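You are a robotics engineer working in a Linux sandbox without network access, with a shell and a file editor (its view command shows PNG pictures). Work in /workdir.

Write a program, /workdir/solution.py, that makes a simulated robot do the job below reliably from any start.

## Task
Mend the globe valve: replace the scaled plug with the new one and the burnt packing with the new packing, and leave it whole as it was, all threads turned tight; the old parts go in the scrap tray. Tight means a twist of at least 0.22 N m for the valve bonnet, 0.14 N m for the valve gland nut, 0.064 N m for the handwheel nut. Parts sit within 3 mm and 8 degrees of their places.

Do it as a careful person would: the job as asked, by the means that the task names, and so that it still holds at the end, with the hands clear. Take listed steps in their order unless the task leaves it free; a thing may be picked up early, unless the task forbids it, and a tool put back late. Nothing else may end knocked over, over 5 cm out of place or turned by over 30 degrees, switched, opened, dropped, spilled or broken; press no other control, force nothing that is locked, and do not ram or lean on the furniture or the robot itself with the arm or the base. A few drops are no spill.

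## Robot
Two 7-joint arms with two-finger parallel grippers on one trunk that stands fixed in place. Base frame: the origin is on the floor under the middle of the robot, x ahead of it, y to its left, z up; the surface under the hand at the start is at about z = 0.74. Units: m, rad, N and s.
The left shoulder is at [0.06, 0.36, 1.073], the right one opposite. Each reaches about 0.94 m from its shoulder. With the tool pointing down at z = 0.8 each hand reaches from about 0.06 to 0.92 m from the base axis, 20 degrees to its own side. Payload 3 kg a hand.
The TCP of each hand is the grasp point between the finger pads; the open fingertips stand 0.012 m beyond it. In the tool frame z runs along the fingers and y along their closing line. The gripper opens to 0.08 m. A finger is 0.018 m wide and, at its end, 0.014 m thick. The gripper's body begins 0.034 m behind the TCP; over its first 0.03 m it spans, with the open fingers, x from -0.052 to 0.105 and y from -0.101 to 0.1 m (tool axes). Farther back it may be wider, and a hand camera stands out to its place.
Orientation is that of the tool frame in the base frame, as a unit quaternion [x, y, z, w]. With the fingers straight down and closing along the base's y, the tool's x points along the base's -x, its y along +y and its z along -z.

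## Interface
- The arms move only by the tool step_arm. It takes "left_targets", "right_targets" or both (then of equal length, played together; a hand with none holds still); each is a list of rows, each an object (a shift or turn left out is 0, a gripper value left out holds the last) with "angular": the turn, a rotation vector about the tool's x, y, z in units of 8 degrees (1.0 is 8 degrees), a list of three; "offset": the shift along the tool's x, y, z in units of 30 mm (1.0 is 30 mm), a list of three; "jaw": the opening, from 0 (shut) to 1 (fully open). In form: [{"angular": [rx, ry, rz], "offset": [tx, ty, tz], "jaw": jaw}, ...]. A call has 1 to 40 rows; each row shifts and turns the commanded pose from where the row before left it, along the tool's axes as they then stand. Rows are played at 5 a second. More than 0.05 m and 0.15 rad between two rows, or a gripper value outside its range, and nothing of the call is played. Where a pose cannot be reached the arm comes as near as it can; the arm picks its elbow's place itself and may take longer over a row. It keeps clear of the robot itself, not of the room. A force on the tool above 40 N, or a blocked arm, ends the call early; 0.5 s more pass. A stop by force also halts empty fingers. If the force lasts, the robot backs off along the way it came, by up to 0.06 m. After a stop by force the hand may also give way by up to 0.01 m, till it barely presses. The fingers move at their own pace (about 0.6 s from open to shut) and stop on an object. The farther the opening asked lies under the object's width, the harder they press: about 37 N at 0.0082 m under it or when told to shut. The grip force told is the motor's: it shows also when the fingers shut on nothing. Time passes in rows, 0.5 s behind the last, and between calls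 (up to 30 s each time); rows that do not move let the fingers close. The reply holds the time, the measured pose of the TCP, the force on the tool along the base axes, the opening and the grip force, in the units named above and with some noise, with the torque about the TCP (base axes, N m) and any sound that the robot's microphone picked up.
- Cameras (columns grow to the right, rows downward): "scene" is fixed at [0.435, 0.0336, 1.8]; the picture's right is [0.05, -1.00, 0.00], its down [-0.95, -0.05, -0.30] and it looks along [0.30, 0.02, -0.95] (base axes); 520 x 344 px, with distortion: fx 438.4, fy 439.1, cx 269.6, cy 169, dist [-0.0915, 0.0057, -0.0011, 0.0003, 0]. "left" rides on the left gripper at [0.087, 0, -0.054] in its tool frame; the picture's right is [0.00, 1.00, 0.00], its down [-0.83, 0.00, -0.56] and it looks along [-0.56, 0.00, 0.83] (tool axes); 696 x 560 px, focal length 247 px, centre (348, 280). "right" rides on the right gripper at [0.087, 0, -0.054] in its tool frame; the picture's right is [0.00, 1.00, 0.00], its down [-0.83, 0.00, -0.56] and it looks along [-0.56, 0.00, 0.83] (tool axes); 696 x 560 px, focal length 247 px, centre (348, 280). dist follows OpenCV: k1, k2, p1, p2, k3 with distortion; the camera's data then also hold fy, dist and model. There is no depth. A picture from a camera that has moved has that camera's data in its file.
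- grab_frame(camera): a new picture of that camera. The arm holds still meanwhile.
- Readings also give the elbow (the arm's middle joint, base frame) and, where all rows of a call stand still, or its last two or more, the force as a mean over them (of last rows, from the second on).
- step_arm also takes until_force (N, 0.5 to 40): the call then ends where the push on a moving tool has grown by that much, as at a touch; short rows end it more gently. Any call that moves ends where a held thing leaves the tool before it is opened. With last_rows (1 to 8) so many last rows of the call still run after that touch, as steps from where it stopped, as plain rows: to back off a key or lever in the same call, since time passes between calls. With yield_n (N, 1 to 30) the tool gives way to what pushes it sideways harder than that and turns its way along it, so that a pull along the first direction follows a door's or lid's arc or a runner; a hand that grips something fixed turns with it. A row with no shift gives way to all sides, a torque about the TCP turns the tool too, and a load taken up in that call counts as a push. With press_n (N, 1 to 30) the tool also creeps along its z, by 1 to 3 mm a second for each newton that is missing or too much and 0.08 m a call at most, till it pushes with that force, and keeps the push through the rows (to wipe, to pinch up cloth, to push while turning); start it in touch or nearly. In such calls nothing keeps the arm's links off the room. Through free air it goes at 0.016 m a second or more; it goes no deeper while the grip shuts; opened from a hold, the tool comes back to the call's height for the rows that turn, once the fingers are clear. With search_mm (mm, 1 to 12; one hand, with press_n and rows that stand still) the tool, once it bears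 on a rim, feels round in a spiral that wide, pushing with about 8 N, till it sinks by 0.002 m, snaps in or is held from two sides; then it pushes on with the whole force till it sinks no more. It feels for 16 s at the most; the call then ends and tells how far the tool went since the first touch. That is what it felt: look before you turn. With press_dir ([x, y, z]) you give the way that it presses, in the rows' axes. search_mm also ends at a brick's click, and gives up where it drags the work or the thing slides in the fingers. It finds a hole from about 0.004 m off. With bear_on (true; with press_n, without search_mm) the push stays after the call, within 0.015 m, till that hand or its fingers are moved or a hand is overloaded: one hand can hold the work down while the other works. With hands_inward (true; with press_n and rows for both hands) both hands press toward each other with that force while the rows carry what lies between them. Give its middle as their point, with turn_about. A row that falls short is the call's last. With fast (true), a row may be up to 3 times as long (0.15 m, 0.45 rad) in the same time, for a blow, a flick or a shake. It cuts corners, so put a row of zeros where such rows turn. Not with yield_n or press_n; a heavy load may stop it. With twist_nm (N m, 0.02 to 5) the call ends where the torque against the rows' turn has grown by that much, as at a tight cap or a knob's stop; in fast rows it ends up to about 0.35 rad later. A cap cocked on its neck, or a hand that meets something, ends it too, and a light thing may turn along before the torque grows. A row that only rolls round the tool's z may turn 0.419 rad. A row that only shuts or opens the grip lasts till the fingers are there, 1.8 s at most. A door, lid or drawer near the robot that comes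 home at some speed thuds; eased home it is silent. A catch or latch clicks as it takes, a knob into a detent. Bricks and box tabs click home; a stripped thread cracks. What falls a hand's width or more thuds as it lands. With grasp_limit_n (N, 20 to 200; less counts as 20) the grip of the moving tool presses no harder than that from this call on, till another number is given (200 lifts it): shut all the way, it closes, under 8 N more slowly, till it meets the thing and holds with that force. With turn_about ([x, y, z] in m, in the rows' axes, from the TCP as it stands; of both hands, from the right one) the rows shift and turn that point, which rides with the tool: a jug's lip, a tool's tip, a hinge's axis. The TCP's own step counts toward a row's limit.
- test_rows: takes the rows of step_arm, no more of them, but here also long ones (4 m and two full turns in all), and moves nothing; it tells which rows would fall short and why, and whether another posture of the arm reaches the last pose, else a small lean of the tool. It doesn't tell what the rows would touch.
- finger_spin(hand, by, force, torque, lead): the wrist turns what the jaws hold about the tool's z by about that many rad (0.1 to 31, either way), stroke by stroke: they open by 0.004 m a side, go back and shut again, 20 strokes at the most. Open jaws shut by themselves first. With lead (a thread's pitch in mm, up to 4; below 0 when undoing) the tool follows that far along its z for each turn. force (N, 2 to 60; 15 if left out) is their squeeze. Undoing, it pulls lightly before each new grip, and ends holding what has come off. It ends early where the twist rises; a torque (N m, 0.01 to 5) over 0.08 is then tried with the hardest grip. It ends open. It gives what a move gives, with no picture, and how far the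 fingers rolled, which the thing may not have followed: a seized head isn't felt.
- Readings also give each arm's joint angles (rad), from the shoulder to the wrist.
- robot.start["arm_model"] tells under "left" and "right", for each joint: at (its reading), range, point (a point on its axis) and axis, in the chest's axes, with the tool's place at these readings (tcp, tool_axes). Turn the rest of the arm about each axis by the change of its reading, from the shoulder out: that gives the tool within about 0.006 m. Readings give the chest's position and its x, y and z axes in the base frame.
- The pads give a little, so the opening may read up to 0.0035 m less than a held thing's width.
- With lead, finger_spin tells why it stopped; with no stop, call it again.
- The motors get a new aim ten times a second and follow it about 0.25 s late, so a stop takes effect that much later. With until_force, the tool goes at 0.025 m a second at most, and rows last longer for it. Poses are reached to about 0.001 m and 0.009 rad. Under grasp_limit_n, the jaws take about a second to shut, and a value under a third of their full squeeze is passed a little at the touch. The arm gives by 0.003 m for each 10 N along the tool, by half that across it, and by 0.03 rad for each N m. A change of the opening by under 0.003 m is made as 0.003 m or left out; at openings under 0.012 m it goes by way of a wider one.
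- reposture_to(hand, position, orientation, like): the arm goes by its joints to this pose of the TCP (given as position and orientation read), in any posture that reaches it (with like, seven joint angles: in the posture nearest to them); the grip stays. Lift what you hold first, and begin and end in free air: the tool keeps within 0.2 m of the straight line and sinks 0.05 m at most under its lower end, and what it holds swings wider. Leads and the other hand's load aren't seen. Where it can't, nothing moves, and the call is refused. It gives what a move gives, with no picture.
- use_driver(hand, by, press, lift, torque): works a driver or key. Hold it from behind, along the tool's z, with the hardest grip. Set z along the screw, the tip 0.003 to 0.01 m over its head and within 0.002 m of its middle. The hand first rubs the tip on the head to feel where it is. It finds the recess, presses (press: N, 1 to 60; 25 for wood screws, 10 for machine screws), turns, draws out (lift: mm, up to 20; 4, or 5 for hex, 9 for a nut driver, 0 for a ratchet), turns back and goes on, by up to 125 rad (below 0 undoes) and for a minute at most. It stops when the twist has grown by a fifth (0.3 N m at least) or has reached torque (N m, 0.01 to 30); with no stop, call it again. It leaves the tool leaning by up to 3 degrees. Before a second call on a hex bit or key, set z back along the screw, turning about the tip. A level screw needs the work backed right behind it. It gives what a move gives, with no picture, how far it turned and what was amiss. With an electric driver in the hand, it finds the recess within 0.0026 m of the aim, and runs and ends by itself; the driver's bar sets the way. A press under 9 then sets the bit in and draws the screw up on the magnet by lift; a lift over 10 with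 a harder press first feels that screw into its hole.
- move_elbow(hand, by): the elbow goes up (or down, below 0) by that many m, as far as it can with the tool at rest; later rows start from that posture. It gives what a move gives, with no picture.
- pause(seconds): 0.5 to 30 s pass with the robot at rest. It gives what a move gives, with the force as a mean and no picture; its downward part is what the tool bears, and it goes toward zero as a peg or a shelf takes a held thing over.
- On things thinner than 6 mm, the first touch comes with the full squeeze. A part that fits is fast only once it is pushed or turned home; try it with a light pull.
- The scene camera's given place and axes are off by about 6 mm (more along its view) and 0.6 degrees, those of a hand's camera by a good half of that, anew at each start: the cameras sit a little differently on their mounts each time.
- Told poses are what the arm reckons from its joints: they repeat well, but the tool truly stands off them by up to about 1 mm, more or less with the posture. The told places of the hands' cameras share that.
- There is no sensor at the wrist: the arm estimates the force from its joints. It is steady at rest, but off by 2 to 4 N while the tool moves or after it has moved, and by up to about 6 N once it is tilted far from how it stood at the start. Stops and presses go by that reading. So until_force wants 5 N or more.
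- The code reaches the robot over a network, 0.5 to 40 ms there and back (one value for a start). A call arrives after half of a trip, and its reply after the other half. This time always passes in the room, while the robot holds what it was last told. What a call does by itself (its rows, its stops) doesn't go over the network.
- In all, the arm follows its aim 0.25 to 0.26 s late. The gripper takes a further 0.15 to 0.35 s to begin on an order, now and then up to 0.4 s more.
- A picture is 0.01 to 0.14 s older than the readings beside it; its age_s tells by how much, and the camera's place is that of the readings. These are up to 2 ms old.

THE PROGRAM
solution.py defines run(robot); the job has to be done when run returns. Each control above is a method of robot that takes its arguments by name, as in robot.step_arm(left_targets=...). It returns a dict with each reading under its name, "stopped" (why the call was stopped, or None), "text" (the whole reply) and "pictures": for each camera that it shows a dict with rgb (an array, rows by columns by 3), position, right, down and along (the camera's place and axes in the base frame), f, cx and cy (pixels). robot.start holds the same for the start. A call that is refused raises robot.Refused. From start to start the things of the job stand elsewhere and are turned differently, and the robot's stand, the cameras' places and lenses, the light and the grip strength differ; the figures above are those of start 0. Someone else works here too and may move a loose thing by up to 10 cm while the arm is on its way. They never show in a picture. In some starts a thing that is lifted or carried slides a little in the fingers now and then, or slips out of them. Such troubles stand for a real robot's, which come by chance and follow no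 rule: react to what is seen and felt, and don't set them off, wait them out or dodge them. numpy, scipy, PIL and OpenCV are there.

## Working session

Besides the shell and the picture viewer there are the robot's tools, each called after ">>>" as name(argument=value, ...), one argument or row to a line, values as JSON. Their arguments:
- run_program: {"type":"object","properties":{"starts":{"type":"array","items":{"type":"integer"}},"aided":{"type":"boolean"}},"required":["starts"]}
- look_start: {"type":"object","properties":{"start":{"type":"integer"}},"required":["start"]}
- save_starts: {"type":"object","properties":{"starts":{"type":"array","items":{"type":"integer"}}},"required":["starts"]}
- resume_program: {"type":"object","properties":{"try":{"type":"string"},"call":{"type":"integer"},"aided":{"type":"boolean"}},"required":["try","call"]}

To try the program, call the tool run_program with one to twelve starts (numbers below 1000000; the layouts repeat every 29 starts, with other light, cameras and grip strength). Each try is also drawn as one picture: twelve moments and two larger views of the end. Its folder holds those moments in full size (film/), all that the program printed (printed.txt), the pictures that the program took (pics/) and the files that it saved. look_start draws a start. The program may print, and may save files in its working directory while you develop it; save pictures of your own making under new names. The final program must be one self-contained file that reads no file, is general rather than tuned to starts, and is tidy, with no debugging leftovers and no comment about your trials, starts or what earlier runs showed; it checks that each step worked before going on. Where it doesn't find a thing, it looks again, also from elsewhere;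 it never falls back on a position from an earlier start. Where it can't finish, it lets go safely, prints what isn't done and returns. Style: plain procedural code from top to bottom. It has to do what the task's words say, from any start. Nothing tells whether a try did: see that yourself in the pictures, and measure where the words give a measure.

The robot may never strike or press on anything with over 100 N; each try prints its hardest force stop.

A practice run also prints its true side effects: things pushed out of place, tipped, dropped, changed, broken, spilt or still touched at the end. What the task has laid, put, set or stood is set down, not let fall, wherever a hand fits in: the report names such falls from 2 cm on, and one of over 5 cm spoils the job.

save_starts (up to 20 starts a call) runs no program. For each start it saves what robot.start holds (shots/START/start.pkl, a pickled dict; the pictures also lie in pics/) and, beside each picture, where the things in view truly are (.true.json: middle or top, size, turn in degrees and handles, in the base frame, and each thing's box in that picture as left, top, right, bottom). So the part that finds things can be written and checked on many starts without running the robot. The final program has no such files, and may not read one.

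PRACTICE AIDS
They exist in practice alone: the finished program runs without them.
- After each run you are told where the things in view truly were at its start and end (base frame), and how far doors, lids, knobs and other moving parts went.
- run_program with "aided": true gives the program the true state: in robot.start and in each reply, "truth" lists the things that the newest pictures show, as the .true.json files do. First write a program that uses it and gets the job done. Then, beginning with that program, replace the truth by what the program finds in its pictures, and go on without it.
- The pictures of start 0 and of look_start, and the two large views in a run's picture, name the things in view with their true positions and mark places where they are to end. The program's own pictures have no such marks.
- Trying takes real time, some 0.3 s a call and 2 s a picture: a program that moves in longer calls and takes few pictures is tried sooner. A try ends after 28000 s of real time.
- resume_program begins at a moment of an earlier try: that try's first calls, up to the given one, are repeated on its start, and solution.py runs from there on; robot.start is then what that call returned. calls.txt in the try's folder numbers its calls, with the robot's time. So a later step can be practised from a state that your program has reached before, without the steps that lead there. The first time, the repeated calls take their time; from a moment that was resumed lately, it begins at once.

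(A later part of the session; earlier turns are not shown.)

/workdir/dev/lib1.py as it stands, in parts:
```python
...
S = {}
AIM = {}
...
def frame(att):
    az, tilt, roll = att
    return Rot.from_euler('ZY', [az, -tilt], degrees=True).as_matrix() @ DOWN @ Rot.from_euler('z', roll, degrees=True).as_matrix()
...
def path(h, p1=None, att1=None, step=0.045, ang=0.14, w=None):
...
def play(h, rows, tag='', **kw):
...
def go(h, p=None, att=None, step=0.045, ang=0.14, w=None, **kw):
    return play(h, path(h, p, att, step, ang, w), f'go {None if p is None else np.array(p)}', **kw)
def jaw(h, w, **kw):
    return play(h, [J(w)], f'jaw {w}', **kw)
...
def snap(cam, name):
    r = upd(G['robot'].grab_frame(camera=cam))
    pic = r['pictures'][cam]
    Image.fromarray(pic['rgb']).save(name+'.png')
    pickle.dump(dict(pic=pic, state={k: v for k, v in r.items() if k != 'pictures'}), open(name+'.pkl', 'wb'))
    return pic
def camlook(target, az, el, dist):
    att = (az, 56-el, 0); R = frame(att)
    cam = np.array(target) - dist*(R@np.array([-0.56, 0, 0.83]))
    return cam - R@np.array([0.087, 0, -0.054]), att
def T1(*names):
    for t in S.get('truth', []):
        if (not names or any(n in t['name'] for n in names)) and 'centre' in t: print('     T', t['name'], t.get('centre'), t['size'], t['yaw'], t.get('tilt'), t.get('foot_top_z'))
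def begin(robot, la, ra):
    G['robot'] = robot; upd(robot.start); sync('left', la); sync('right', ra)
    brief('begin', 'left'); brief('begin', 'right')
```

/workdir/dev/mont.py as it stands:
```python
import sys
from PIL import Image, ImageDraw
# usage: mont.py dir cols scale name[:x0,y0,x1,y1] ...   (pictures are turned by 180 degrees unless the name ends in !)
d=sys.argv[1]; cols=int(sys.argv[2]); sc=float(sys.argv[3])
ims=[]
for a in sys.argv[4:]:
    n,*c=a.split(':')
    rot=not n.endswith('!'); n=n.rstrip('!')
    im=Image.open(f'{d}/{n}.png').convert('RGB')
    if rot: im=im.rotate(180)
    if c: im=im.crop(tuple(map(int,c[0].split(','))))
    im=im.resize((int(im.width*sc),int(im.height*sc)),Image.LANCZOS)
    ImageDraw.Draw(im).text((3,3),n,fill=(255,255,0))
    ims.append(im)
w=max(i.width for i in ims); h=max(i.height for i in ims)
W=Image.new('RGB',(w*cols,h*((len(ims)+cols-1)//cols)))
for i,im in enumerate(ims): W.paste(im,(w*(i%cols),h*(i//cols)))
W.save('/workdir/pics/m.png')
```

View /workdir/pics/m.png

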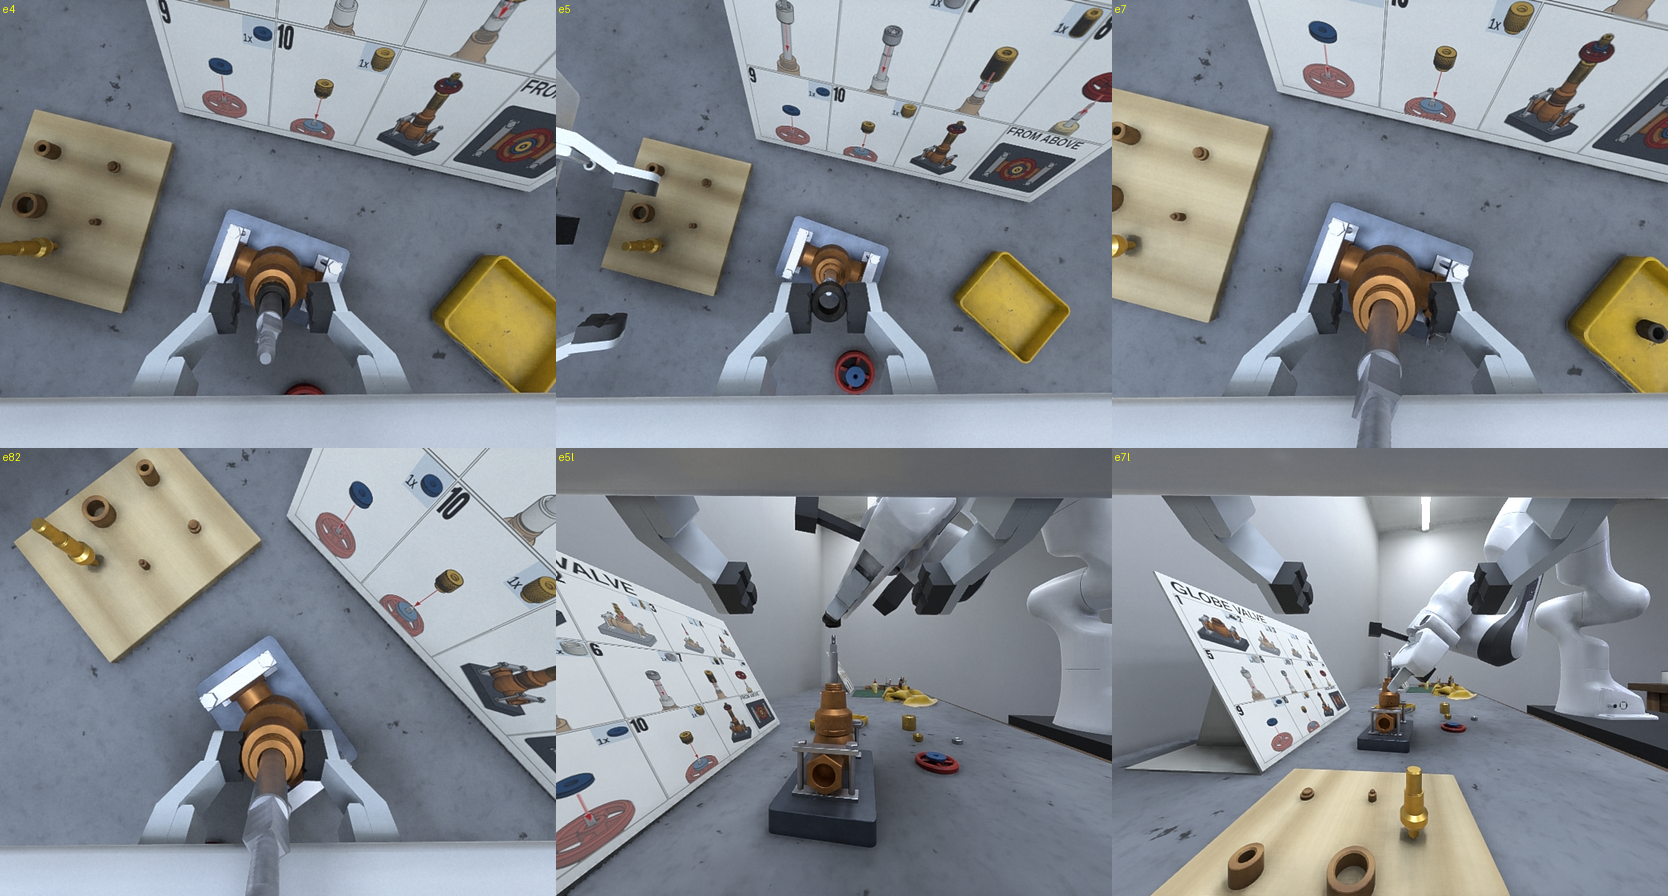

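View /workdir/start0/pics/000_scene.png

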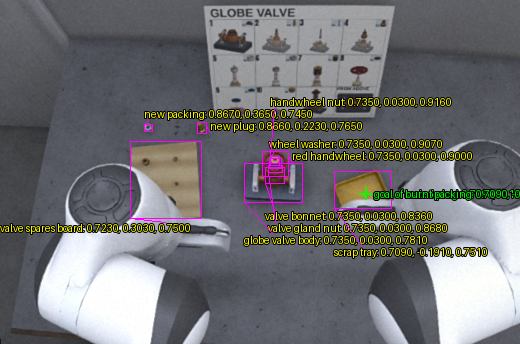

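```bash
cd /workdir; cat dev/lib1.py > solution.py; cat >> solution.py <<'EOF'
def run(robot):
    begin(robot, (-80, 56, 0), (55, 38, -180))
    h = 'right'
    B = np.array([0.635, -0.0195, 0.8445])
    def at(az): return B - 0.005*frame((az, 38, -180))[:, 2]
    def orbit(a1, dz=0, ang=10):
        nonlocal B
        a0 = AIM[h][2][0]; n = int(np.ceil(abs(a1-a0)/ang)); rows = []
        for i in range(1, n+1):
            B = B+[0, 0, dz/n]
            a = a0+(a1-a0)*i/n
            rows += path(h, at(a), (a, 38, -180), ang=0.44)
        return rows
    for i in range(16):
        play(h, orbit(-60, ang=20), 'back', fast=True); print(S['right_joint angles'])
        jaw(h, 0)
        play(h, orbit(60, 0.0005, ang=15), 'turn', fast=True); print(S['right_joint angles'])
        z0 = S['right_position'][2]
        go(h, at(60)+[0, 0, 0.004], step=0.002)
        dz = S['right_position'][2]-z0
        snap(h, f'f{i}'); T1('bonnet', 'spindle', 'body')
        print('PULL', i, dz)
        if dz > 0.0028: break
        go(h, at(60), step=0.004, w=0.04)
EOF
```

```text
(no output)
```

>>> resume_program(
  try="011_start1",
  call=154,
  aided=true,
)

```text
start 1: the program ran to its end; ended at 536 s after 96 calls; force stops 0; side effects: none; picture: runs/012_start1/film.png
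truly, at the start (base frame, m): new plug middle [0.574, 0.22, 0.774], turned 75.0 degrees; new packing middle [0.648, 0.367, 0.745], turned 31.0 degrees; red handwheel middle [0.635, -0.02, 0.9], turned -90.0 degrees; wheel washer middle [0.635, -0.02, 0.907], turned -90.0 degrees; valve bonnet middle [0.635, -0.02, 0.836], turned -90.0 degrees; valve gland nut middle [0.635, -0.02, 0.868], turned -90.0 degrees; handwheel nut middle [0.635, -0.02, 0.916], turned -90.0 degrees; globe scrap top [0.661, -0.273, 0.744], turned -114.0 degrees; scrap tray middle [0.661, -0.273, 0.751], turned -114.0 degrees; valve spares board middle [0.622, 0.217, 0.75], turned -85.0 degrees; globe valve body middle [0.635, -0.02, 0.781], turned -90.0 degrees
truly, at the end (base frame, m): new plug middle [0.574, 0.22, 0.774], turned 75.0 degrees; new packing middle [0.648, 0.367, 0.745], turned 31.0 degrees; valve spindle middle [0.631, -0.02, 0.87], turned -91.0 degrees; gland follower middle [0.43, -0.201, 0.744], turned -89.0 degrees; red handwheel middle [0.5, -0.101, 0.745], turned -89.0 degrees; wheel washer middle [0.499, -0.101, 0.752], turned -90.0 degrees; valve bonnet middle [0.631, -0.02, 0.842], turned -68.0 degrees; valve gland nut middle [0.5, -0.281, 0.756], turned 90.0 degrees; handwheel nut middle [0.5, -0.201, 0.746], turned -90.0 degrees; burnt packing middle [0.664, -0.273, 0.749], turned -96.0 degrees; globe scrap top [0.661, -0.273, 0.744], turned -114.0 degrees; globe valve body middle [0.631, -0.02, 0.781], turned -90.0 degrees; valve spares board middle [0.622, 0.217, 0.75], turned -85.0 degrees; globe valve leaflet middle [0.886, -0.049, 0.873], turned -84.0 degrees; scrap tray middle [0.661, -0.273, 0.751], turned -114.0 degrees
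'fast': True}: p=[ 0.6271 -0.0167  0.8525] att=[ -60.   38. -180.] e=[-0.3  0.1 -0.4] F=[0.9, 0.1, 1.3] M=[0.05, 0.0, -0.17] w=0.0397 gf=0.1 q7=-1.358
[1.384, 0.953, -0.848, 1.672, 0.016, 0.899, -1.358]
[522.6] r jaw 0 : p=[ 0.628  -0.0145  0.8537] att=[ -60.   38. -180.] e=[-0.1  0.  -0.2] F=[5.9, 3.7, 2.8] M=[0.03, 0.11, -0.21] w=0.0285 gf=37.8 q7=-1.36
[525.2] r turn {'fast': True}: p=[ 0.6279 -0.0242  0.8539] att=[  60.   38. -180.] e=[-0.8  0.2 -0.4] F=[-0.4, -2.4, 4.9] M=[-0.25, -0.03, -0.1] w=0.0282 gf=37.5 q7=-2.957
[-0.393, 0.888, 0.796, 1.998, -1.185, 0.066, -2.957]
[526.2] r go [ 0.6335 -0.0222  0.8599] : p=[ 0.6277 -0.0241  0.8541] att=[  60.   38. -180.] e=[-0.9  0.4 -0.3] F=[0.9, -2.9, -1.3] M=[-0.19, -0.06, -0.08] w=0.0282 gf=38.2 q7=-2.962
     T valve spindle [0.631, -0.019, 0.87] [0.018, 0.018, 0.092] -92.0 0 [0.824, 0.915]
     T valve bonnet [0.631, -0.019, 0.842] [0.041, 0.041, 0.048] 175.0 0 [0.818, 0.866]
     T globe valve body [0.631, -0.02, 0.781] [0.14, 0.09, 0.082] -90.0 0 [0.74, 0.822]
PULL 14 0.00019999999999997797
[527.6] r go [ 0.6335 -0.0222  0.8559] : p=[ 0.6269 -0.0223  0.8522] att=[  60.   38. -180.] e=[-0.6  0.  -0.3] F=[-1.0, -0.4, 3.3] M=[-0.21, 0.04, -0.15] w=0.0403 gf=0.1 q7=-2.937
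[530.1] r back {'fast': True}: p=[ 0.6263 -0.0165  0.8529] att=[ -60.   38. -180.] e=[-0.6  0.2 -0. ] F=[1.5, 0.1, 2.0] M=[-0.01, 0.18, -0.46] w=0.0403 gf=0.1 q7=-1.365
[1.389, 0.953, -0.853, 1.674, 0.014, 0.901, -1.365]
[531.3] r jaw 0 : p=[ 0.6276 -0.0151  0.8537] att=[ -60.   38. -180.] e=[-0.4 -0.1 -0. ] F=[5.0, 2.4, 2.2] M=[0.02, -0.04, -0.27] w=0.0285 gf=37.9 q7=-1.361
[533.9] r turn {'fast': True}: p=[ 0.6276 -0.0239  0.8537] att=[  60.   38. -180.] e=[-0.5 -0.1 -0.7] F=[1.9, -4.4, 3.6] M=[-0.15, -0.14, -0.27] w=0.0285 gf=37.9 q7=-2.922
[-0.386, 0.883, 0.785, 1.995, -1.213, 0.056, -2.922]
[534.8] r go [ 0.6335 -0.0222  0.8604] : p=[ 0.6274 -0.024   0.855 ] att=[  60.   38. -180.] e=[-0.8  0.  -0.4] F=[2.4, -2.1, -0.8] M=[-0.21, -0.08, -0.3] w=0.0285 gf=38.0 q7=-2.934
     T valve spindle [0.631, -0.02, 0.87] [0.018, 0.018, 0.092] -91.0 0 [0.824, 0.915]
     T valve bonnet [0.63, -0.019, 0.843] [0.041, 0.041, 0.048] -69.0 1 [0.819, 0.868]
     T globe valve body [0.631, -0.02, 0.781] [0.14, 0.09, 0.082] -90.0 0 [0.74, 0.822]
PULL 15 0.0012999999999999678
[536.3] r go [ 0.6335 -0.0222  0.8564] : p=[ 0.6258 -0.0223  0.8529] att=[  60.   38. -180.] e=[-0.4  0.3 -0.4] F=[-1.5, 0.2, 2.5] M=[-0.11, -0.07, -0.17] w=0.0397 gf=0.1 q7=-2.932
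```

```bash
cd /workdir; grep -E "T valve bonnet|T globe|PULL|turn|jaw 0 " runs/012_start1/printed.txt | cut -c1-200
```

```text
[402.3] r jaw 0 : p=[ 0.6337 -0.0181  0.8498] att=[ -60.   38. -180.] e=[-0.3 -0.2 -0.2] F=[1.3, 0.0, 6.3] M=[-0.13, 0.04, -0.32] w=0.0288 gf=38.2 q7=-1.59
[404.6] r turn {'fast': True}: p=[ 0.6332 -0.02    0.8499] att=[  60.   38. -180.] e=[-0.1 -0.  -0. ] F=[-0.7, 8.7, 5.8] M=[0.16, -0.25, -0.45] w=0.0282 gf=37.3 q7=-3.126
     T valve bonnet [0.634, -0.019, 0.838] [0.041, 0.041, 0.048] -60.0 0 [0.814, 0.862]
     T globe valve body [0.634, -0.019, 0.781] [0.14, 0.09, 0.082] -90.0 0 [0.74, 0.822]
PULL 0 0.0
[410.5] r jaw 0 : p=[ 0.6337 -0.0181  0.8502] att=[ -60.   38. -180.] e=[-0.3 -0.  -0.1] F=[1.9, -0.5, 7.0] M=[-0.08, -0.06, -0.26] w=0.0288 gf=37.3 q7=-1.534
[412.8] r turn {'fast': True}: p=[ 0.6329 -0.02    0.8507] att=[  60.   38. -180.] e=[-0.3 -0.1  0.2] F=[3.8, 8.2, 6.5] M=[-0.14, -0.14, -0.34] w=0.0282 gf=37.8 q7=-3.098
     T valve bonnet [0.634, -0.019, 0.838] [0.041, 0.041, 0.048] 27.0 0 [0.814, 0.862]
     T globe valve body [0.634, -0.019, 0.781] [0.14, 0.09, 0.082] -90.0 0 [0.74, 0.822]
PULL 1 0.0
[419.8] r jaw 0 : p=[ 0.6331 -0.0172  0.8497] att=[ -60.   38. -180.] e=[-0.3  0.2  0.1] F=[2.1, 0.1, 5.0] M=[-0.08, 0.1, -0.22] w=0.0288 gf=37.8 q7=-1.443
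[422.3] r turn {'fast': True}: p=[ 0.6328 -0.0204  0.8505] att=[  60.   38. -180.] e=[-0.2 -0.1  0. ] F=[1.1, 5.6, 3.9] M=[-0.27, -0.2, -0.51] w=0.0282 gf=38.0 q7=-3.019
     T valve bonnet [0.634, -0.019, 0.838] [0.041, 0.041, 0.048] 61.0 0 [0.814, 0.862]
     T globe valve body [0.634, -0.019, 0.781] [0.14, 0.09, 0.082] -90.0 0 [0.74, 0.822]
PULL 2 9.999999999998899e-05
[428.1] r jaw 0 : p=[ 0.633  -0.0173  0.8504] att=[ -60.   38. -180.] e=[-0.  -0.2 -0.3] F=[2.7, 1.7, 6.1] M=[-0.02, 0.0, -0.21] w=0.0291 gf=38.2 q7=-1.405
[430.7] r turn {'fast': True}: p=[ 0.6324 -0.0203  0.8507] att=[  60.   38. -180.] e=[-0.3 -0.1 -0.2] F=[2.3, 7.8, 5.1] M=[0.01, -0.21, -0.3] w=0.0288 gf=38.0 q7=-2.998
     T valve bonnet [0.634, -0.019, 0.839] [0.041, 0.041, 0.048] 174.0 0 [0.815, 0.863]
     T globe valve body [0.634, -0.019, 0.781] [0.14, 0.09, 0.082] -90.0 0 [0.74, 0.822]
PULL 3 9.999999999998899e-05
[436.6] r jaw 0 : p=[ 0.6326 -0.0169  0.8504] att=[ -60.   38. -180.] e=[-0.2  0.2 -0.2] F=[2.4, 1.3, 4.1] M=[0.05, 0.08, -0.29] w=0.0291 gf=38.2 q7=-1.398
[439.2] r turn {'fast': True}: p=[ 0.6319 -0.021   0.8512] att=[  60.   38. -180.] e=[-0.3 -0.4  0. ] F=[1.1, 6.5, 6.2] M=[-0.11, -0.28, -0.31] w=0.0288 gf=37.9 q7=-2.969
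     T valve bonnet [0.634, -0.019, 0.839] [0.041, 0.041, 0.048] -110.0 0 [0.815, 0.863]
     T globe valve body [0.634, -0.019, 0.781] [0.14, 0.09, 0.082] -90.0 0 [0.74, 0.822]
PULL 4 0.0
[445.0] r jaw 0 : p=[ 0.6323 -0.0168  0.8515] att=[ -60.   38. -180.] e=[-0.5 -0.  -0. ] F=[2.3, 1.1, 4.8] M=[0.01, 0.01, -0.17] w=0.0285 gf=38.4 q7=-1.415
[447.5] r turn {'fast': True}: p=[ 0.632  -0.0206  0.8517] att=[  60.   38. -180.] e=[-0.3 -0.2  0. ] F=[1.4, 7.5, 3.5] M=[-0.01, -0.42, -0.42] w=0.0282 gf=38.3 q7=-3.007
     T valve bonnet [0.634, -0.019, 0.839] [0.041, 0.041, 0.048] -30.0 0 [0.815, 0.863]
     T globe valve body [0.634, -0.019, 0.781] [0.14, 0.09, 0.082] -90.0 0 [0.74, 0.822]
PULL 5 0.0
[453.6] r jaw 0 : p=[ 0.6316 -0.0167  0.8512] att=[ -60.   38. -180.] e=[-0.2  0.1 -0.1] F=[3.2, 2.4, 4.4] M=[-0.03, 0.05, -0.3] w=0.0288 gf=38.1 q7=-1.396
[456.2] r turn {'fast': True}: p=[ 0.6311 -0.0222  0.852 ] att=[  60.   38. -180.] e=[-0.6 -0.1 -0.5] F=[0.5, 4.0, 6.4] M=[-0.24, -0.32, -0.17] w=0.0282 gf=38.2 q7=-2.978
     T valve bonnet [0.633, -0.019, 0.84] [0.041, 0.041, 0.048] 63.0 0 [0.816, 0.864]
     T globe valve body [0.633, -0.019, 0.781] [0.14, 0.09, 0.082] -90.0 0 [0.74, 0.822]
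PULL 6 0.0
[462.5] r jaw 0 : p=[ 0.6316 -0.0168  0.8523] att=[ -60.   38. -180.] e=[-0.2 -0.2  0.2] F=[4.5, 0.9, 3.6] M=[-0.01, -0.05, -0.13] w=0.0282 gf=37.8 q7=-1.354
[465.2] r turn {'fast': True}: p=[ 0.6316 -0.021   0.8526] att=[  60.   38. -180.] e=[-0.3 -0.3 -0.2] F=[7.5, 6.1, 3.1] M=[-0.11, -0.14, -0.21] w=0.0282 gf=37.6 q7=-2.948
     T valve bonnet [0.633, -0.019, 0.84] [0.041, 0.041, 0.048] 179.0 0 [0.816, 0.864]
     T globe valve body [0.633, -0.019, 0.781] [0.14, 0.09, 0.082] -90.0 0 [0.74, 0.822]
PULL 7 0.0
[471.3] r jaw 0 : p=[ 0.6308 -0.016   0.8519] att=[ -60.   38. -180.] e=[-0.4  0.  -0.2] F=[3.1, 3.1, 5.5] M=[-0.05, -0.14, -0.19] w=0.0288 gf=37.8 q7=-1.36
[473.9] r turn {'fast': True}: p=[ 0.6309 -0.022   0.8526] att=[  60.   38. -180.] e=[-0.4 -0.2 -0. ] F=[0.6, 1.4, 4.8] M=[-0.08, -0.08, -0.22] w=0.0288 gf=37.7 q7=-2.962
     T valve bonnet [0.633, -0.019, 0.841] [0.041, 0.041, 0.048] -74.0 0 [0.817, 0.865]
     T globe valve body [0.633, -0.019, 0.781] [0.14, 0.09, 0.082] -90.0 0 [0.74, 0.822]
PULL 8 9.999999999998899e-05
[479.8] r jaw 0 : p=[ 0.6306 -0.0157  0.8528] att=[ -60.   38. -180.] e=[-0.5 -0.  -0.2] F=[5.3, 3.2, 4.5] M=[-0.14, 0.14, -0.35] w=0.0285 gf=38.0 q7=-1.37
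[482.5] r turn {'fast': True}: p=[ 0.6307 -0.022   0.8532] att=[  60.   38. -180.] e=[-0.4 -0.3 -0.3] F=[2.9, 4.8, 7.6] M=[-0.39, -0.26, -0.14] w=0.0282 gf=37.8 q7=-2.939
     T valve bonnet [0.633, -0.019, 0.841] [0.041, 0.041, 0.048] 31.0 0 [0.817, 0.865]
     T globe valve body [0.633, -0.019, 0.781] [0.14, 0.09, 0.082] -90.0 0 [0.74, 0.822]
PULL 9 0.0
[488.4] r jaw 0 : p=[ 0.6302 -0.0154  0.8526] att=[ -60.   38. -180.] e=[-0.4 -0.1 -0. ] F=[4.7, 2.0, 3.7] M=[0.2, 0.05, -0.28] w=0.0288 gf=38.0 q7=-1.368
[491.1] r turn {'fast': True}: p=[ 0.6301 -0.0228  0.8531] att=[  60.   38. -180.] e=[-0.4 -0.2 -0.4] F=[1.9, 1.6, 5.9] M=[-0.31, -0.13, -0.3] w=0.0288 gf=38.1 q7=-2.948
     T valve bonnet [0.632, -0.019, 0.842] [0.041, 0.041, 0.048] 136.0 0 [0.818, 0.866]
     T globe valve body [0.632, -0.019, 0.781] [0.14, 0.09, 0.082] -90.0 0 [0.74, 0.822]
PULL 10 9.999999999998899e-05
[496.9] r jaw 0 : p=[ 0.6299 -0.0153  0.8533] att=[ -60.   38. -180.] e=[-0.3  0.1 -0.3] F=[4.3, 2.7, 5.2] M=[0.0, 0.12, -0.13] w=0.0288 gf=37.6 q7=-1.358
[499.6] r turn {'fast': True}: p=[ 0.6297 -0.023   0.8537] att=[  60.   38. -180.] e=[-0.6 -0.  -0.4] F=[5.1, 0.6, 4.8] M=[-0.22, -0.06, -0.28] w=0.0288 gf=37.7 q7=-2.95
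     T valve bonnet [0.632, -0.019, 0.842] [0.041, 0.041, 0.048] -128.0 0 [0.818, 0.866]
     T globe valve body [0.632, -0.019, 0.781] [0.14, 0.09, 0.082] -90.0 0 [0.74, 0.822]
PULL 11 0.0
[505.5] r jaw 0 : p=[ 0.6298 -0.0154  0.8539] att=[ -60.   38. -180.] e=[-0.4 -0.5 -0.1] F=[5.2, 2.3, 7.1] M=[0.04, 0.01, -0.13] w=0.0282 gf=38.1 q7=-1.361
[508.2] r turn {'fast': True}: p=[ 0.6292 -0.0225  0.854 ] att=[  60.   38. -180.] e=[-0.4 -0.1 -0.1] F=[1.9, 2.1, 8.7] M=[-0.13, -0.17, -0.43] w=0.0285 gf=37.6 q7=-2.958
     T valve bonnet [0.631, -0.019, 0.842] [0.041, 0.041, 0.048] -31.0 0 [0.818, 0.866]
     T globe valve body [0.632, -0.019, 0.781] [0.14, 0.09, 0.082] -90.0 0 [0.74, 0.822]
PULL 12 0.0
[514.0] r jaw 0 : p=[ 0.6284 -0.0143  0.8536] att=[ -60.   38. -180.] e=[-0.3 -0.  -0.1] F=[2.3, 3.9, 4.1] M=[-0.06, 0.06, -0.09] w=0.0288 gf=38.1 q7=-1.356
[516.7] r turn {'fast': True}: p=[ 0.6286 -0.0238  0.8537] att=[  60.   38. -180.] e=[-1.   0.1 -0.4] F=[0.2, -1.4, 6.4] M=[-0.09, -0.26, -0.25] w=0.0288 gf=38.4 q7=-2.951
     T valve bonnet [0.631, -0.019, 0.842] [0.041, 0.041, 0.048] 77.0 0 [0.818, 0.867]
     T globe valve body [0.632, -0.019, 0.781] [0.14, 0.09, 0.082] -90.0 0 [0.74, 0.822]
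PULL 13 0.00039999999999995595
[522.6] r jaw 0 : p=[ 0.628  -0.0145  0.8537] att=[ -60.   38. -180.] e=[-0.1  0.  -0.2] F=[5.9, 3.7, 2.8] M=[0.03, 0.11, -0.21] w=0.0285 gf=37.8 q7=-1.36
[525.2] r turn {'fast': True}: p=[ 0.6279 -0.0242  0.8539] att=[  60.   38. -180.] e=[-0.8  0.2 -0.4] F=[-0.4, -2.4, 4.9] M=[-0.25, -0.03, -0.1] w=0.0282 gf=37.5 q7=-2.957
     T valve bonnet [0.631, -0.019, 0.842] [0.041, 0.041, 0.048] 175.0 0 [0.818, 0.866]
     T globe valve body [0.631, -0.02, 0.781] [0.14, 0.09, 0.082] -90.0 0 [0.74, 0.822]
PULL 14 0.00019999999999997797
[531.3] r jaw 0 : p=[ 0.6276 -0.0151  0.8537] att=[ -60.   38. -180.] e=[-0.4 -0.1 -0. ] F=[5.0, 2.4, 2.2] M=[0.02, -0.04, -0.27] w=0.0285 gf=37.9 q7=-1.361
[533.9] r turn {'fast': True}: p=[ 0.6276 -0.0239  0.8537] att=[  60.   38. -180.] e=[-0.5 -0.1 -0.7] F=[1.9, -4.4, 3.6] M=[-0.15, -0.14, -0.27] w=0.0285 gf=37.9 q7=-2.922
     T valve bonnet [0.63, -0.019, 0.843] [0.041, 0.041, 0.048] -69.0 1 [0.819, 0.868]
     T globe valve body [0.631, -0.02, 0.781] [0.14, 0.09, 0.082] -90.0 0 [0.74, 0.822]
PULL 15 0.0012999999999999678
```

```bash
cd /workdir; tail -3 runs/012_start1/calls.txt; cat dev/lib1.py > solution.py; cat >> solution.py <<'EOF'
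def run(robot):
    begin(robot, (-80, 56, 0), (60, 38, -180))
    h = 'right'
    B = np.array([0.631, -0.020, 0.849])
    def at(az): return B - 0.005*frame((az, 38, -180))[:, 2]
    def orbit(a1, dz=0, ang=10):
        nonlocal B
        a0 = AIM[h][2][0]; n = int(np.ceil(abs(a1-a0)/ang)); rows = []
        for i in range(1, n+1):
            B = B+[0, 0, dz/n]
            a = a0+(a1-a0)*i/n
            rows += path(h, at(a), (a, 38, -180), ang=0.44)
        return rows
    play(h, orbit(-60, ang=20), 'back', fast=True); print(at(-60))
    jaw(h, 0)
    play(h, orbit(20, 0.0005, ang=15), 'turn', fast=True); print(at(20))
    snap(h, 'g0'); snap('left', 'g0l'); T1('bonnet', 'spindle', 'body', 'plug')
    go(h, at(20)+[0, 0, 0.02], step=0.004, until_force=15)
    snap(h, 'g1'); snap('left', 'g1l'); T1('bonnet', 'spindle', 'body', 'plug')
    go(h, at(20)+[0, 0, 0.06], step=0.005, until_force=15)
    snap(h, 'g2'); snap('left', 'g2l'); T1('bonnet', 'spindle', 'body', 'plug')
    go(h, at(20)+[0, 0, 0.11], step=0.005, until_force=15)
    snap(h, 'g3'); snap('left', 'g3l'); T1('bonnet', 'spindle', 'body', 'plug')
EOF
```

```text
248 534.8 s step_arm
249 534.8 s grab_frame
250 536.3 s step_arm
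```

>>> resume_program(
  try="012_start1",
  call=250,
  aided=true,
)

```text
start 1: the program ran to its end; ended at 549 s after 14 calls; force stops 0; side effects: globe bonnet is still touched; picture: runs/013_start1/film.png
truly, at the start (base frame, m): new plug middle [0.574, 0.22, 0.774], turned 75.0 degrees; new packing middle [0.648, 0.367, 0.745], turned 31.0 degrees; red handwheel middle [0.635, -0.02, 0.9], turned -90.0 degrees; wheel washer middle [0.635, -0.02, 0.907], turned -90.0 degrees; valve bonnet middle [0.635, -0.02, 0.836], turned -90.0 degrees; valve gland nut middle [0.635, -0.02, 0.868], turned -90.0 degrees; handwheel nut middle [0.635, -0.02, 0.916], turned -90.0 degrees; globe scrap top [0.661, -0.273, 0.744], turned -114.0 degrees; scrap tray middle [0.661, -0.273, 0.751], turned -114.0 degrees; valve spares board middle [0.622, 0.217, 0.75], turned -85.0 degrees; globe valve body middle [0.635, -0.02, 0.781], turned -90.0 degrees
truly, at the end (base frame, m): new plug middle [0.574, 0.22, 0.774], turned 75.0 degrees; new packing middle [0.648, 0.367, 0.745], turned 31.0 degrees; valve spindle middle [0.631, -0.02, 0.87], turned -92.0 degrees; gland follower middle [0.43, -0.201, 0.744], turned -89.0 degrees; red handwheel middle [0.5, -0.101, 0.745], turned -89.0 degrees; wheel washer middle [0.499, -0.101, 0.752], turned -90.0 degrees; valve bonnet middle [0.632, -0.019, 0.951], turned 6.0 degrees; valve gland nut middle [0.5, -0.281, 0.756], turned 90.0 degrees; handwheel nut middle [0.5, -0.201, 0.746], turned -90.0 degrees; burnt packing middle [0.664, -0.273, 0.749], turned -96.0 degrees; globe scrap top [0.661, -0.273, 0.744], turned -114.0 degrees; valve spares board middle [0.622, 0.217, 0.75], turned -85.0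 degrees; globe valve body middle [0.631, -0.02, 0.781], turned -90.0 degrees; globe valve leaflet middle [0.886, -0.049, 0.873], turned -84.0 degrees; scrap tray middle [0.661, -0.273, 0.751], turned -114.0 degrees
 back {'fast': True}: p=[ 0.6292 -0.0168  0.853 ] att=[ -60.   38. -180.] e=[-0.2 -0.4 -0.2] F=[0.5, 1.4, 2.3] M=[-0.15, 0.28, -0.16] w=0.0397 gf=0.0 q7=-1.381
[ 0.6295 -0.0173  0.8529]
[539.8] r jaw 0 : p=[ 0.6292 -0.0164  0.8538] att=[ -60.   38. -180.] e=[-0.3 -0.4  0.1] F=[0.0, -0.3, 4.3] M=[0.07, 0.37, -0.2] w=0.0288 gf=38.0 q7=-1.382
[541.5] r turn {'fast': True}: p=[ 0.628  -0.0206  0.8539] att=[  20.   38. -180.] e=[ 0.1 -0.2  0.3] F=[0.4, 0.9, 4.4] M=[-0.09, 0.29, -0.21] w=0.0288 gf=37.9 q7=-2.264
[ 0.6281 -0.0211  0.8534]
     T new plug [0.574, 0.22, 0.774] [0.021, 0.021, 0.05] 75.0 0 [0.749, 0.799]
     T valve spindle [0.631, -0.019, 0.87] [0.018, 0.018, 0.092] -92.0 0 [0.824, 0.915]
     T valve bonnet [0.631, -0.02, 0.842] [0.041, 0.041, 0.048] 6.0 0 [0.818, 0.866]
     T globe valve body [0.631, -0.02, 0.781] [0.14, 0.09, 0.082] -90.0 0 [0.74, 0.822]
[543.5] r go [ 0.6281 -0.0211  0.8734] {'until_force': 15}: p=[ 0.6283 -0.0201  0.8734] att=[  20.   38. -180.] e=[ 0.  -0.   0.1] F=[1.4, 0.6, -0.6] M=[-0.01, 0.16, -0.24] w=0.0288 gf=37.6 q7=-2.265
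     T new plug [0.574, 0.22, 0.774] [0.021, 0.021, 0.05] 75.0 0 [0.749, 0.799]
     T valve spindle [0.631, -0.02, 0.87] [0.018, 0.018, 0.092] -92.0 0 [0.824, 0.915]
     T valve bonnet [0.631, -0.019, 0.861] [0.041, 0.041, 0.048] 6.0 0 [0.837, 0.886]
     T globe valve body [0.631, -0.02, 0.781] [0.14, 0.09, 0.082] -90.0 0 [0.74, 0.822]
[546.0] r go [ 0.6281 -0.0211  0.9134] {'until_force': 15}: p=[ 0.6284 -0.0201  0.9124] att=[  20.   38. -180.] e=[ 0.1 -0.  -0. ] F=[0.1, 0.1, 0.3] M=[0.03, 0.08, -0.18] w=0.0288 gf=37.8 q7=-2.283
     T new plug [0.574, 0.22, 0.774] [0.021, 0.021, 0.05] 75.0 0 [0.749, 0.799]
     T valve spindle [0.631, -0.02, 0.87] [0.018, 0.018, 0.092] -92.0 0 [0.824, 0.915]
     T valve bonnet [0.632, -0.019, 0.901] [0.041, 0.041, 0.048] 6.0 0 [0.877, 0.925]
     T globe valve body [0.631, -0.02, 0.781] [0.14, 0.09, 0.082] -90.0 0 [0.74, 0.822]
[548.9] r go [ 0.6281 -0.0211  0.9634] {'until_force': 15}: p=[ 0.6288 -0.0197  0.9634] att=[  20.   38. -180.] e=[ 0.1 -0.  -0. ] F=[-1.7, 0.1, -0.6] M=[0.14, 0.02, -0.18] w=0.0288 gf=38.3 q7=-2.346
     T new plug [0.574, 0.22, 0.774] [0.021, 0.021, 0.05] 75.0 0 [0.749, 0.799]
     T valve spindle [0.631, -0.02, 0.87] [0.018, 0.018, 0.092] -92.0 0 [0.824, 0.915]
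     T valve bonnet [0.632, -0.019, 0.951] [0.041, 0.041, 0.048] 6.0 0 [0.927, 0.975]
     T globe valve body [0.631, -0.02, 0.781] [0.14, 0.09, 0.082] -90.0 0 [0.74, 0.822]
```

```bash
cd /workdir; cut -c1-220 runs/013_start1/printed.txt;  python dev/mont.py runs/013_start1 4 1.2 g0:180,100,520,460! g1! g2! g3! g0l:180,100,520,460 g1l:180,100,520,460 g2l:180,100,520,460 g3l:180,100,520,460 2>&1 | tail -1; python dev/mont.py runs/013_start1 4 1.3 'g0!:180,200,520,560' 'g1!:180,200,520,560' 'g2!:180,200,520,560' 'g3!:180,200,520,560' g0l:180,100,520,460 g1l:180,100,520,460 g2l:180,100,520,460 g3l:180,100,520,460
```

```text
[536.3] l begin: p=[0.5814 0.2824 0.9121] att=[-80.  56.   0.] e=[ 0.2  0.1 -0. ] F=[-0.1, -2.0, -0.8] M=[0.08, 0.03, -0.28] w=0.08 gf=0.0 q7=-2.435
[536.3] r begin: p=[ 0.6259 -0.0221  0.8529] att=[  60.   38. -180.] e=[-0.4  0.3 -0.4] F=[-1.5, 0.2, 2.5] M=[-0.11, -0.07, -0.17] w=0.0397 gf=0.0 q7=-2.932
[538.6] r back {'fast': True}: p=[ 0.6292 -0.0168  0.853 ] att=[ -60.   38. -180.] e=[-0.2 -0.4 -0.2] F=[0.5, 1.4, 2.3] M=[-0.15, 0.28, -0.16] w=0.0397 gf=0.0 q7=-1.381
[ 0.6295 -0.0173  0.8529]
[539.8] r jaw 0 : p=[ 0.6292 -0.0164  0.8538] att=[ -60.   38. -180.] e=[-0.3 -0.4  0.1] F=[0.0, -0.3, 4.3] M=[0.07, 0.37, -0.2] w=0.0288 gf=38.0 q7=-1.382
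[541.5] r turn {'fast': True}: p=[ 0.628  -0.0206  0.8539] att=[  20.   38. -180.] e=[ 0.1 -0.2  0.3] F=[0.4, 0.9, 4.4] M=[-0.09, 0.29, -0.21] w=0.0288 gf=37.9 q7=-2.264
[ 0.6281 -0.0211  0.8534]
     T new plug [0.574, 0.22, 0.774] [0.021, 0.021, 0.05] 75.0 0 [0.749, 0.799]
     T valve spindle [0.631, -0.019, 0.87] [0.018, 0.018, 0.092] -92.0 0 [0.824, 0.915]
     T valve bonnet [0.631, -0.02, 0.842] [0.041, 0.041, 0.048] 6.0 0 [0.818, 0.866]
     T globe valve body [0.631, -0.02, 0.781] [0.14, 0.09, 0.082] -90.0 0 [0.74, 0.822]
[543.5] r go [ 0.6281 -0.0211  0.8734] {'until_force': 15}: p=[ 0.6283 -0.0201  0.8734] att=[  20.   38. -180.] e=[ 0.  -0.   0.1] F=[1.4, 0.6, -0.6] M=[-0.01, 0.16, -0.24] w=0.0288 gf=37.6 q7=-2.265
     T new plug [0.574, 0.22, 0.774] [0.021, 0.021, 0.05] 75.0 0 [0.749, 0.799]
     T valve spindle [0.631, -0.02, 0.87] [0.018, 0.018, 0.092] -92.0 0 [0.824, 0.915]
     T valve bonnet [0.631, -0.019, 0.861] [0.041, 0.041, 0.048] 6.0 0 [0.837, 0.886]
     T globe valve body [0.631, -0.02, 0.781] [0.14, 0.09, 0.082] -90.0 0 [0.74, 0.822]
[546.0] r go [ 0.6281 -0.0211  0.9134] {'until_force': 15}: p=[ 0.6284 -0.0201  0.9124] att=[  20.   38. -180.] e=[ 0.1 -0.  -0. ] F=[0.1, 0.1, 0.3] M=[0.03, 0.08, -0.18] w=0.0288 gf=37.8 q7=-2.283
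     T new plug [0.574, 0.22, 0.774] [0.021, 0.021, 0.05] 75.0 0 [0.749, 0.799]
     T valve spindle [0.631, -0.02, 0.87] [0.018, 0.018, 0.092] -92.0 0 [0.824, 0.915]
     T valve bonnet [0.632, -0.019, 0.901] [0.041, 0.041, 0.048] 6.0 0 [0.877, 0.925]
     T globe valve body [0.631, -0.02, 0.781] [0.14, 0.09, 0.082] -90.0 0 [0.74, 0.822]
[548.9] r go [ 0.6281 -0.0211  0.9634] {'until_force': 15}: p=[ 0.6288 -0.0197  0.9634] att=[  20.   38. -180.] e=[ 0.1 -0.  -0. ] F=[-1.7, 0.1, -0.6] M=[0.14, 0.02, -0.18] w=0.0288 gf=38.3 q7=-2.346
     T new plug [0.574, 0.22, 0.774] [0.021, 0.021, 0.05] 75.0 0 [0.749, 0.799]
     T valve spindle [0.631, -0.02, 0.87] [0.018, 0.018, 0.092] -92.0 0 [0.824, 0.915]
     T valve bonnet [0.632, -0.019, 0.951] [0.041, 0.041, 0.048] 6.0 0 [0.927, 0.975]
     T globe valve body [0.631, -0.02, 0.781] [0.14, 0.09, 0.082] -90.0 0 [0.74, 0.822]
ValueError: invalid literal for int() with base 10: '460!'
```

View /workdir/pics/m.png

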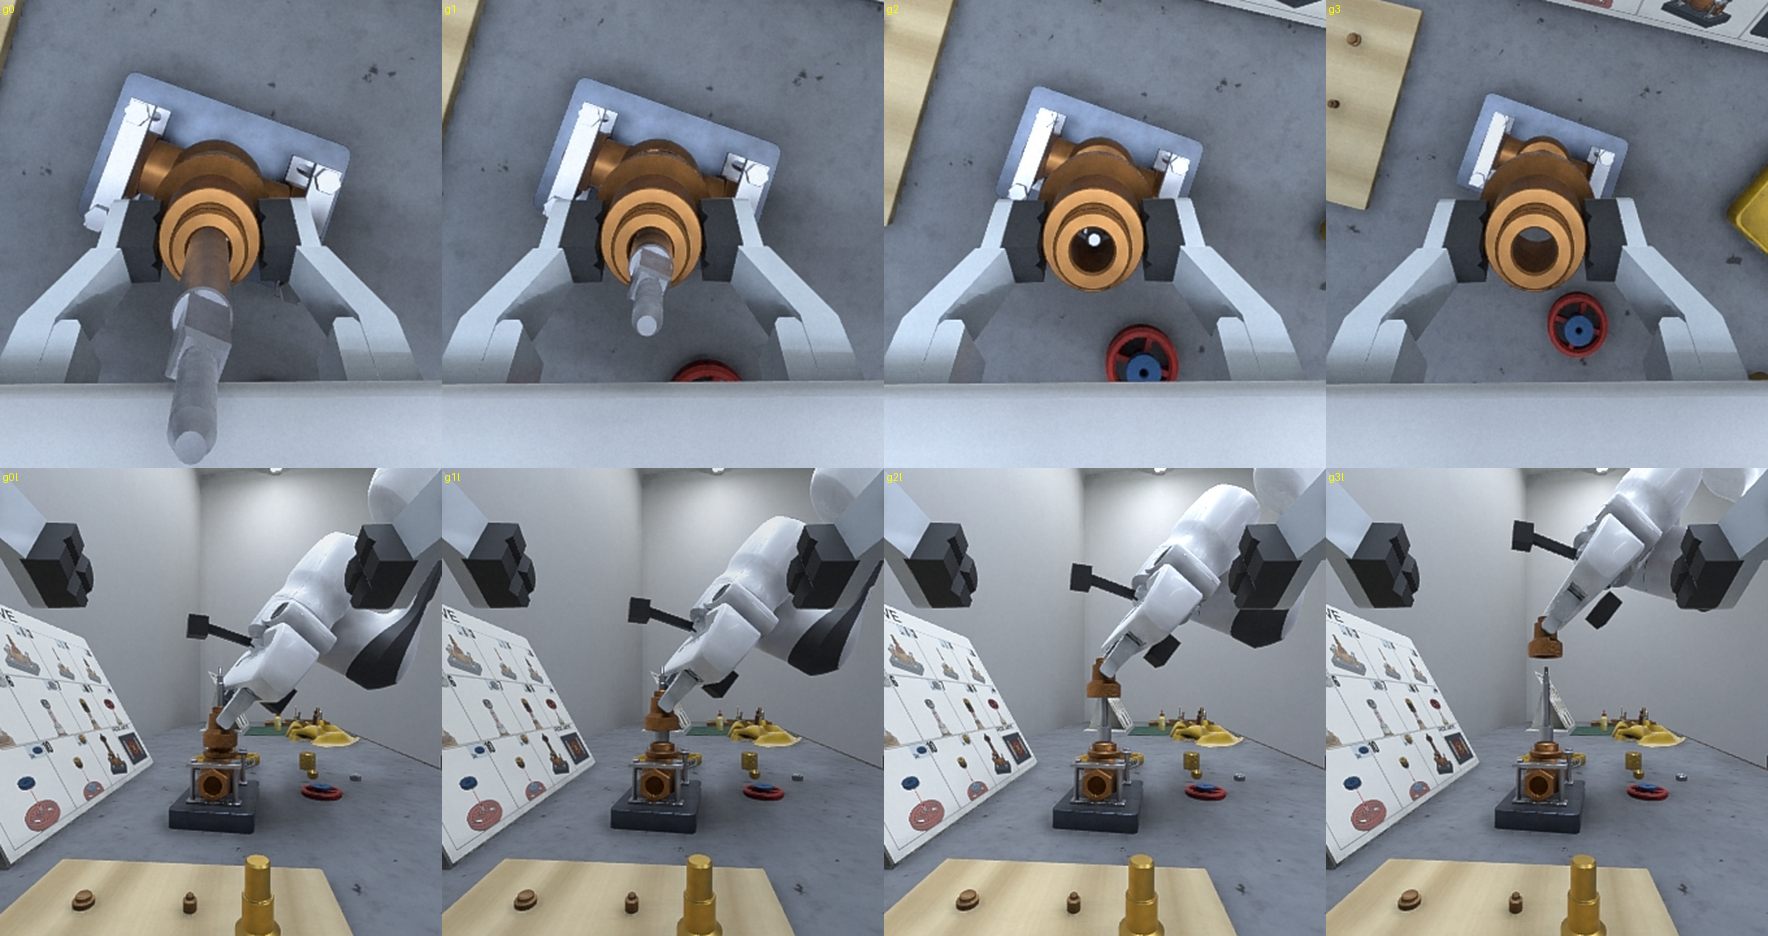

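```bash
cd /workdir; tail -2 runs/013_start1/calls.txt; cat dev/lib1.py > solution.py; cat >> solution.py <<'EOF'
def run(robot):
    begin(robot, (-80, 56, 0), (20, 38, -180))
    h = 'right'
    x, y = 0.631, -0.020
    go(h, [0.43, -0.10, 0.96], (20, 38, -180))
    go(h, [0.43, -0.10, 0.785], (20, 38, -180))
    go(h, [0.43, -0.10, 0.765], step=0.003, until_force=5)
    jaw(h, 0.05)
    snap(h, 'h0'); T1('bonnet')
    go(h, [0.45, -0.10, 0.98])
    go(h, [x, y, 0.96], (0, 0, -180), w=0.03)
    snap(h, 'h1'); snap('left', 'h1l')
    go('left', *camlook([x, y, 0.85], -80, 10, 0.26))
    snap('left', 'h2l')
    go(h, [x, y, 0.889], step=0.01, until_force=8)
    snap(h, 'h2')
    jaw(h, 0)
    go(h, [x, y, 0.93], step=0.005, until_force=25)
    snap(h, 'h3'); snap('left', 'h3l'); T1('spindle', 'plug')
EOF
```

```text
263 549.0 s grab_frame
264 549.2 s grab_frame
```

>>> resume_program(
  try="013_start1",
  call=264,
  aided=true,
)

```text
start 1: the program crashed; ended at 553 s after 2 calls; force stops 0; side effects: globe bonnet is still touched; picture: runs/014_start1/film.png
truly, at the start (base frame, m): new plug middle [0.574, 0.22, 0.774], turned 75.0 degrees; new packing middle [0.648, 0.367, 0.745], turned 31.0 degrees; red handwheel middle [0.635, -0.02, 0.9], turned -90.0 degrees; wheel washer middle [0.635, -0.02, 0.907], turned -90.0 degrees; valve bonnet middle [0.635, -0.02, 0.836], turned -90.0 degrees; valve gland nut middle [0.635, -0.02, 0.868], turned -90.0 degrees; handwheel nut middle [0.635, -0.02, 0.916], turned -90.0 degrees; globe scrap top [0.661, -0.273, 0.744], turned -114.0 degrees; scrap tray middle [0.661, -0.273, 0.751], turned -114.0 degrees; valve spares board middle [0.622, 0.217, 0.75], turned -85.0 degrees; globe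 valve body middle [0.635, -0.02, 0.781], turned -90.0 degrees
truly, at the end (base frame, m): new plug middle [0.574, 0.22, 0.774], turned 75.0 degrees; new packing middle [0.648, 0.367, 0.745], turned 31.0 degrees; valve spindle middle [0.631, -0.02, 0.87], turned -92.0 degrees; gland follower middle [0.43, -0.201, 0.744], turned -89.0 degrees; red handwheel middle [0.5, -0.101, 0.745], turned -89.0 degrees; wheel washer middle [0.499, -0.101, 0.752], turned -90.0 degrees; valve bonnet middle [0.434, -0.1, 0.848], turned 6.0 degrees; valve gland nut middle [0.5, -0.281, 0.756], turned 90.0 degrees; handwheel nut middle [0.5, -0.201, 0.746], turned -90.0 degrees; scaled plug middle [0.631, -0.02, 0.813], turned -90.0 degrees; burnt packing middle [0.664, -0.273, 0.749], turned -96.0 degrees; globe scrap top [0.661, -0.273, 0.744], turned -114.0 degrees; valve spares board middle [0.622, 0.217, 0.75], turned -85.0 degrees; globe valve body middle [0.631, -0.02, 0.781], turned -90.0 degrees; scrap tray middle [0.661, -0.273, 0.751], turned -114.0 degrees
[549.2] l begin: p=[0.5815 0.2824 0.9118] att=[-80.  56.   0.] e=[ 0.2  0.1 -0. ] F=[0.8, -1.6, -2.8] M=[0.07, 0.14, -0.29] w=0.08 gf=0.0 q7=-2.435
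[549.2] r begin: p=[ 0.6287 -0.0198  0.9633] att=[  20.   38. -180.] e=[ 0.1 -0.1 -0. ] F=[-1.4, 0.3, -0.8] M=[0.14, 0.04, -0.18] w=0.0288 gf=38.1 q7=-2.346
[551.0] r go [ 0.43 -0.1   0.96] : p=[ 0.4297 -0.1008  0.9609] att=[  20.   38. -180.] e=[0.2 0.2 0.3] F=[-0.6, 0.7, -0.5] M=[-0.08, 0.06, -0.23] w=0.0288 gf=37.9 q7=-1.71
[552.8] r go [ 0.43  -0.1    0.785] : p=[ 0.4312 -0.1009  0.8598] att=[  20.   38. -180.] e=[-0.   0.1  0.2] F=[0.0, 0.6, 0.7] M=[-0.08, 0.2, -0.17] w=0.0288 gf=38.1 q7=-2.62
     | right hand out of reach, approached as far as the arm can: row 3 (row 3: joint 6 at its end (1 is at the shoulder); short by 0.031 m and 0.0 rad)
Traceback (most recent call last):
  File "solution.py", line 84, in run
    go(h, [0.43, -0.10, 0.785], (20, 38, -180))
    ~~^^^^^^^^^^^^^^^^^^^^^^^^^^^^^^^^^^^^^^^^^
  File "solution.py", line 55, in go
    return play(h, path(h, p, att, step, ang, w), f'go {None if p is None else np.array(p)}', **kw)
  File "solution.py", line 51, in play
    if short: raise Fail('short')
              ^^^^^^^^^^^^^^^^^^^
<run_path>.Fail: short
```

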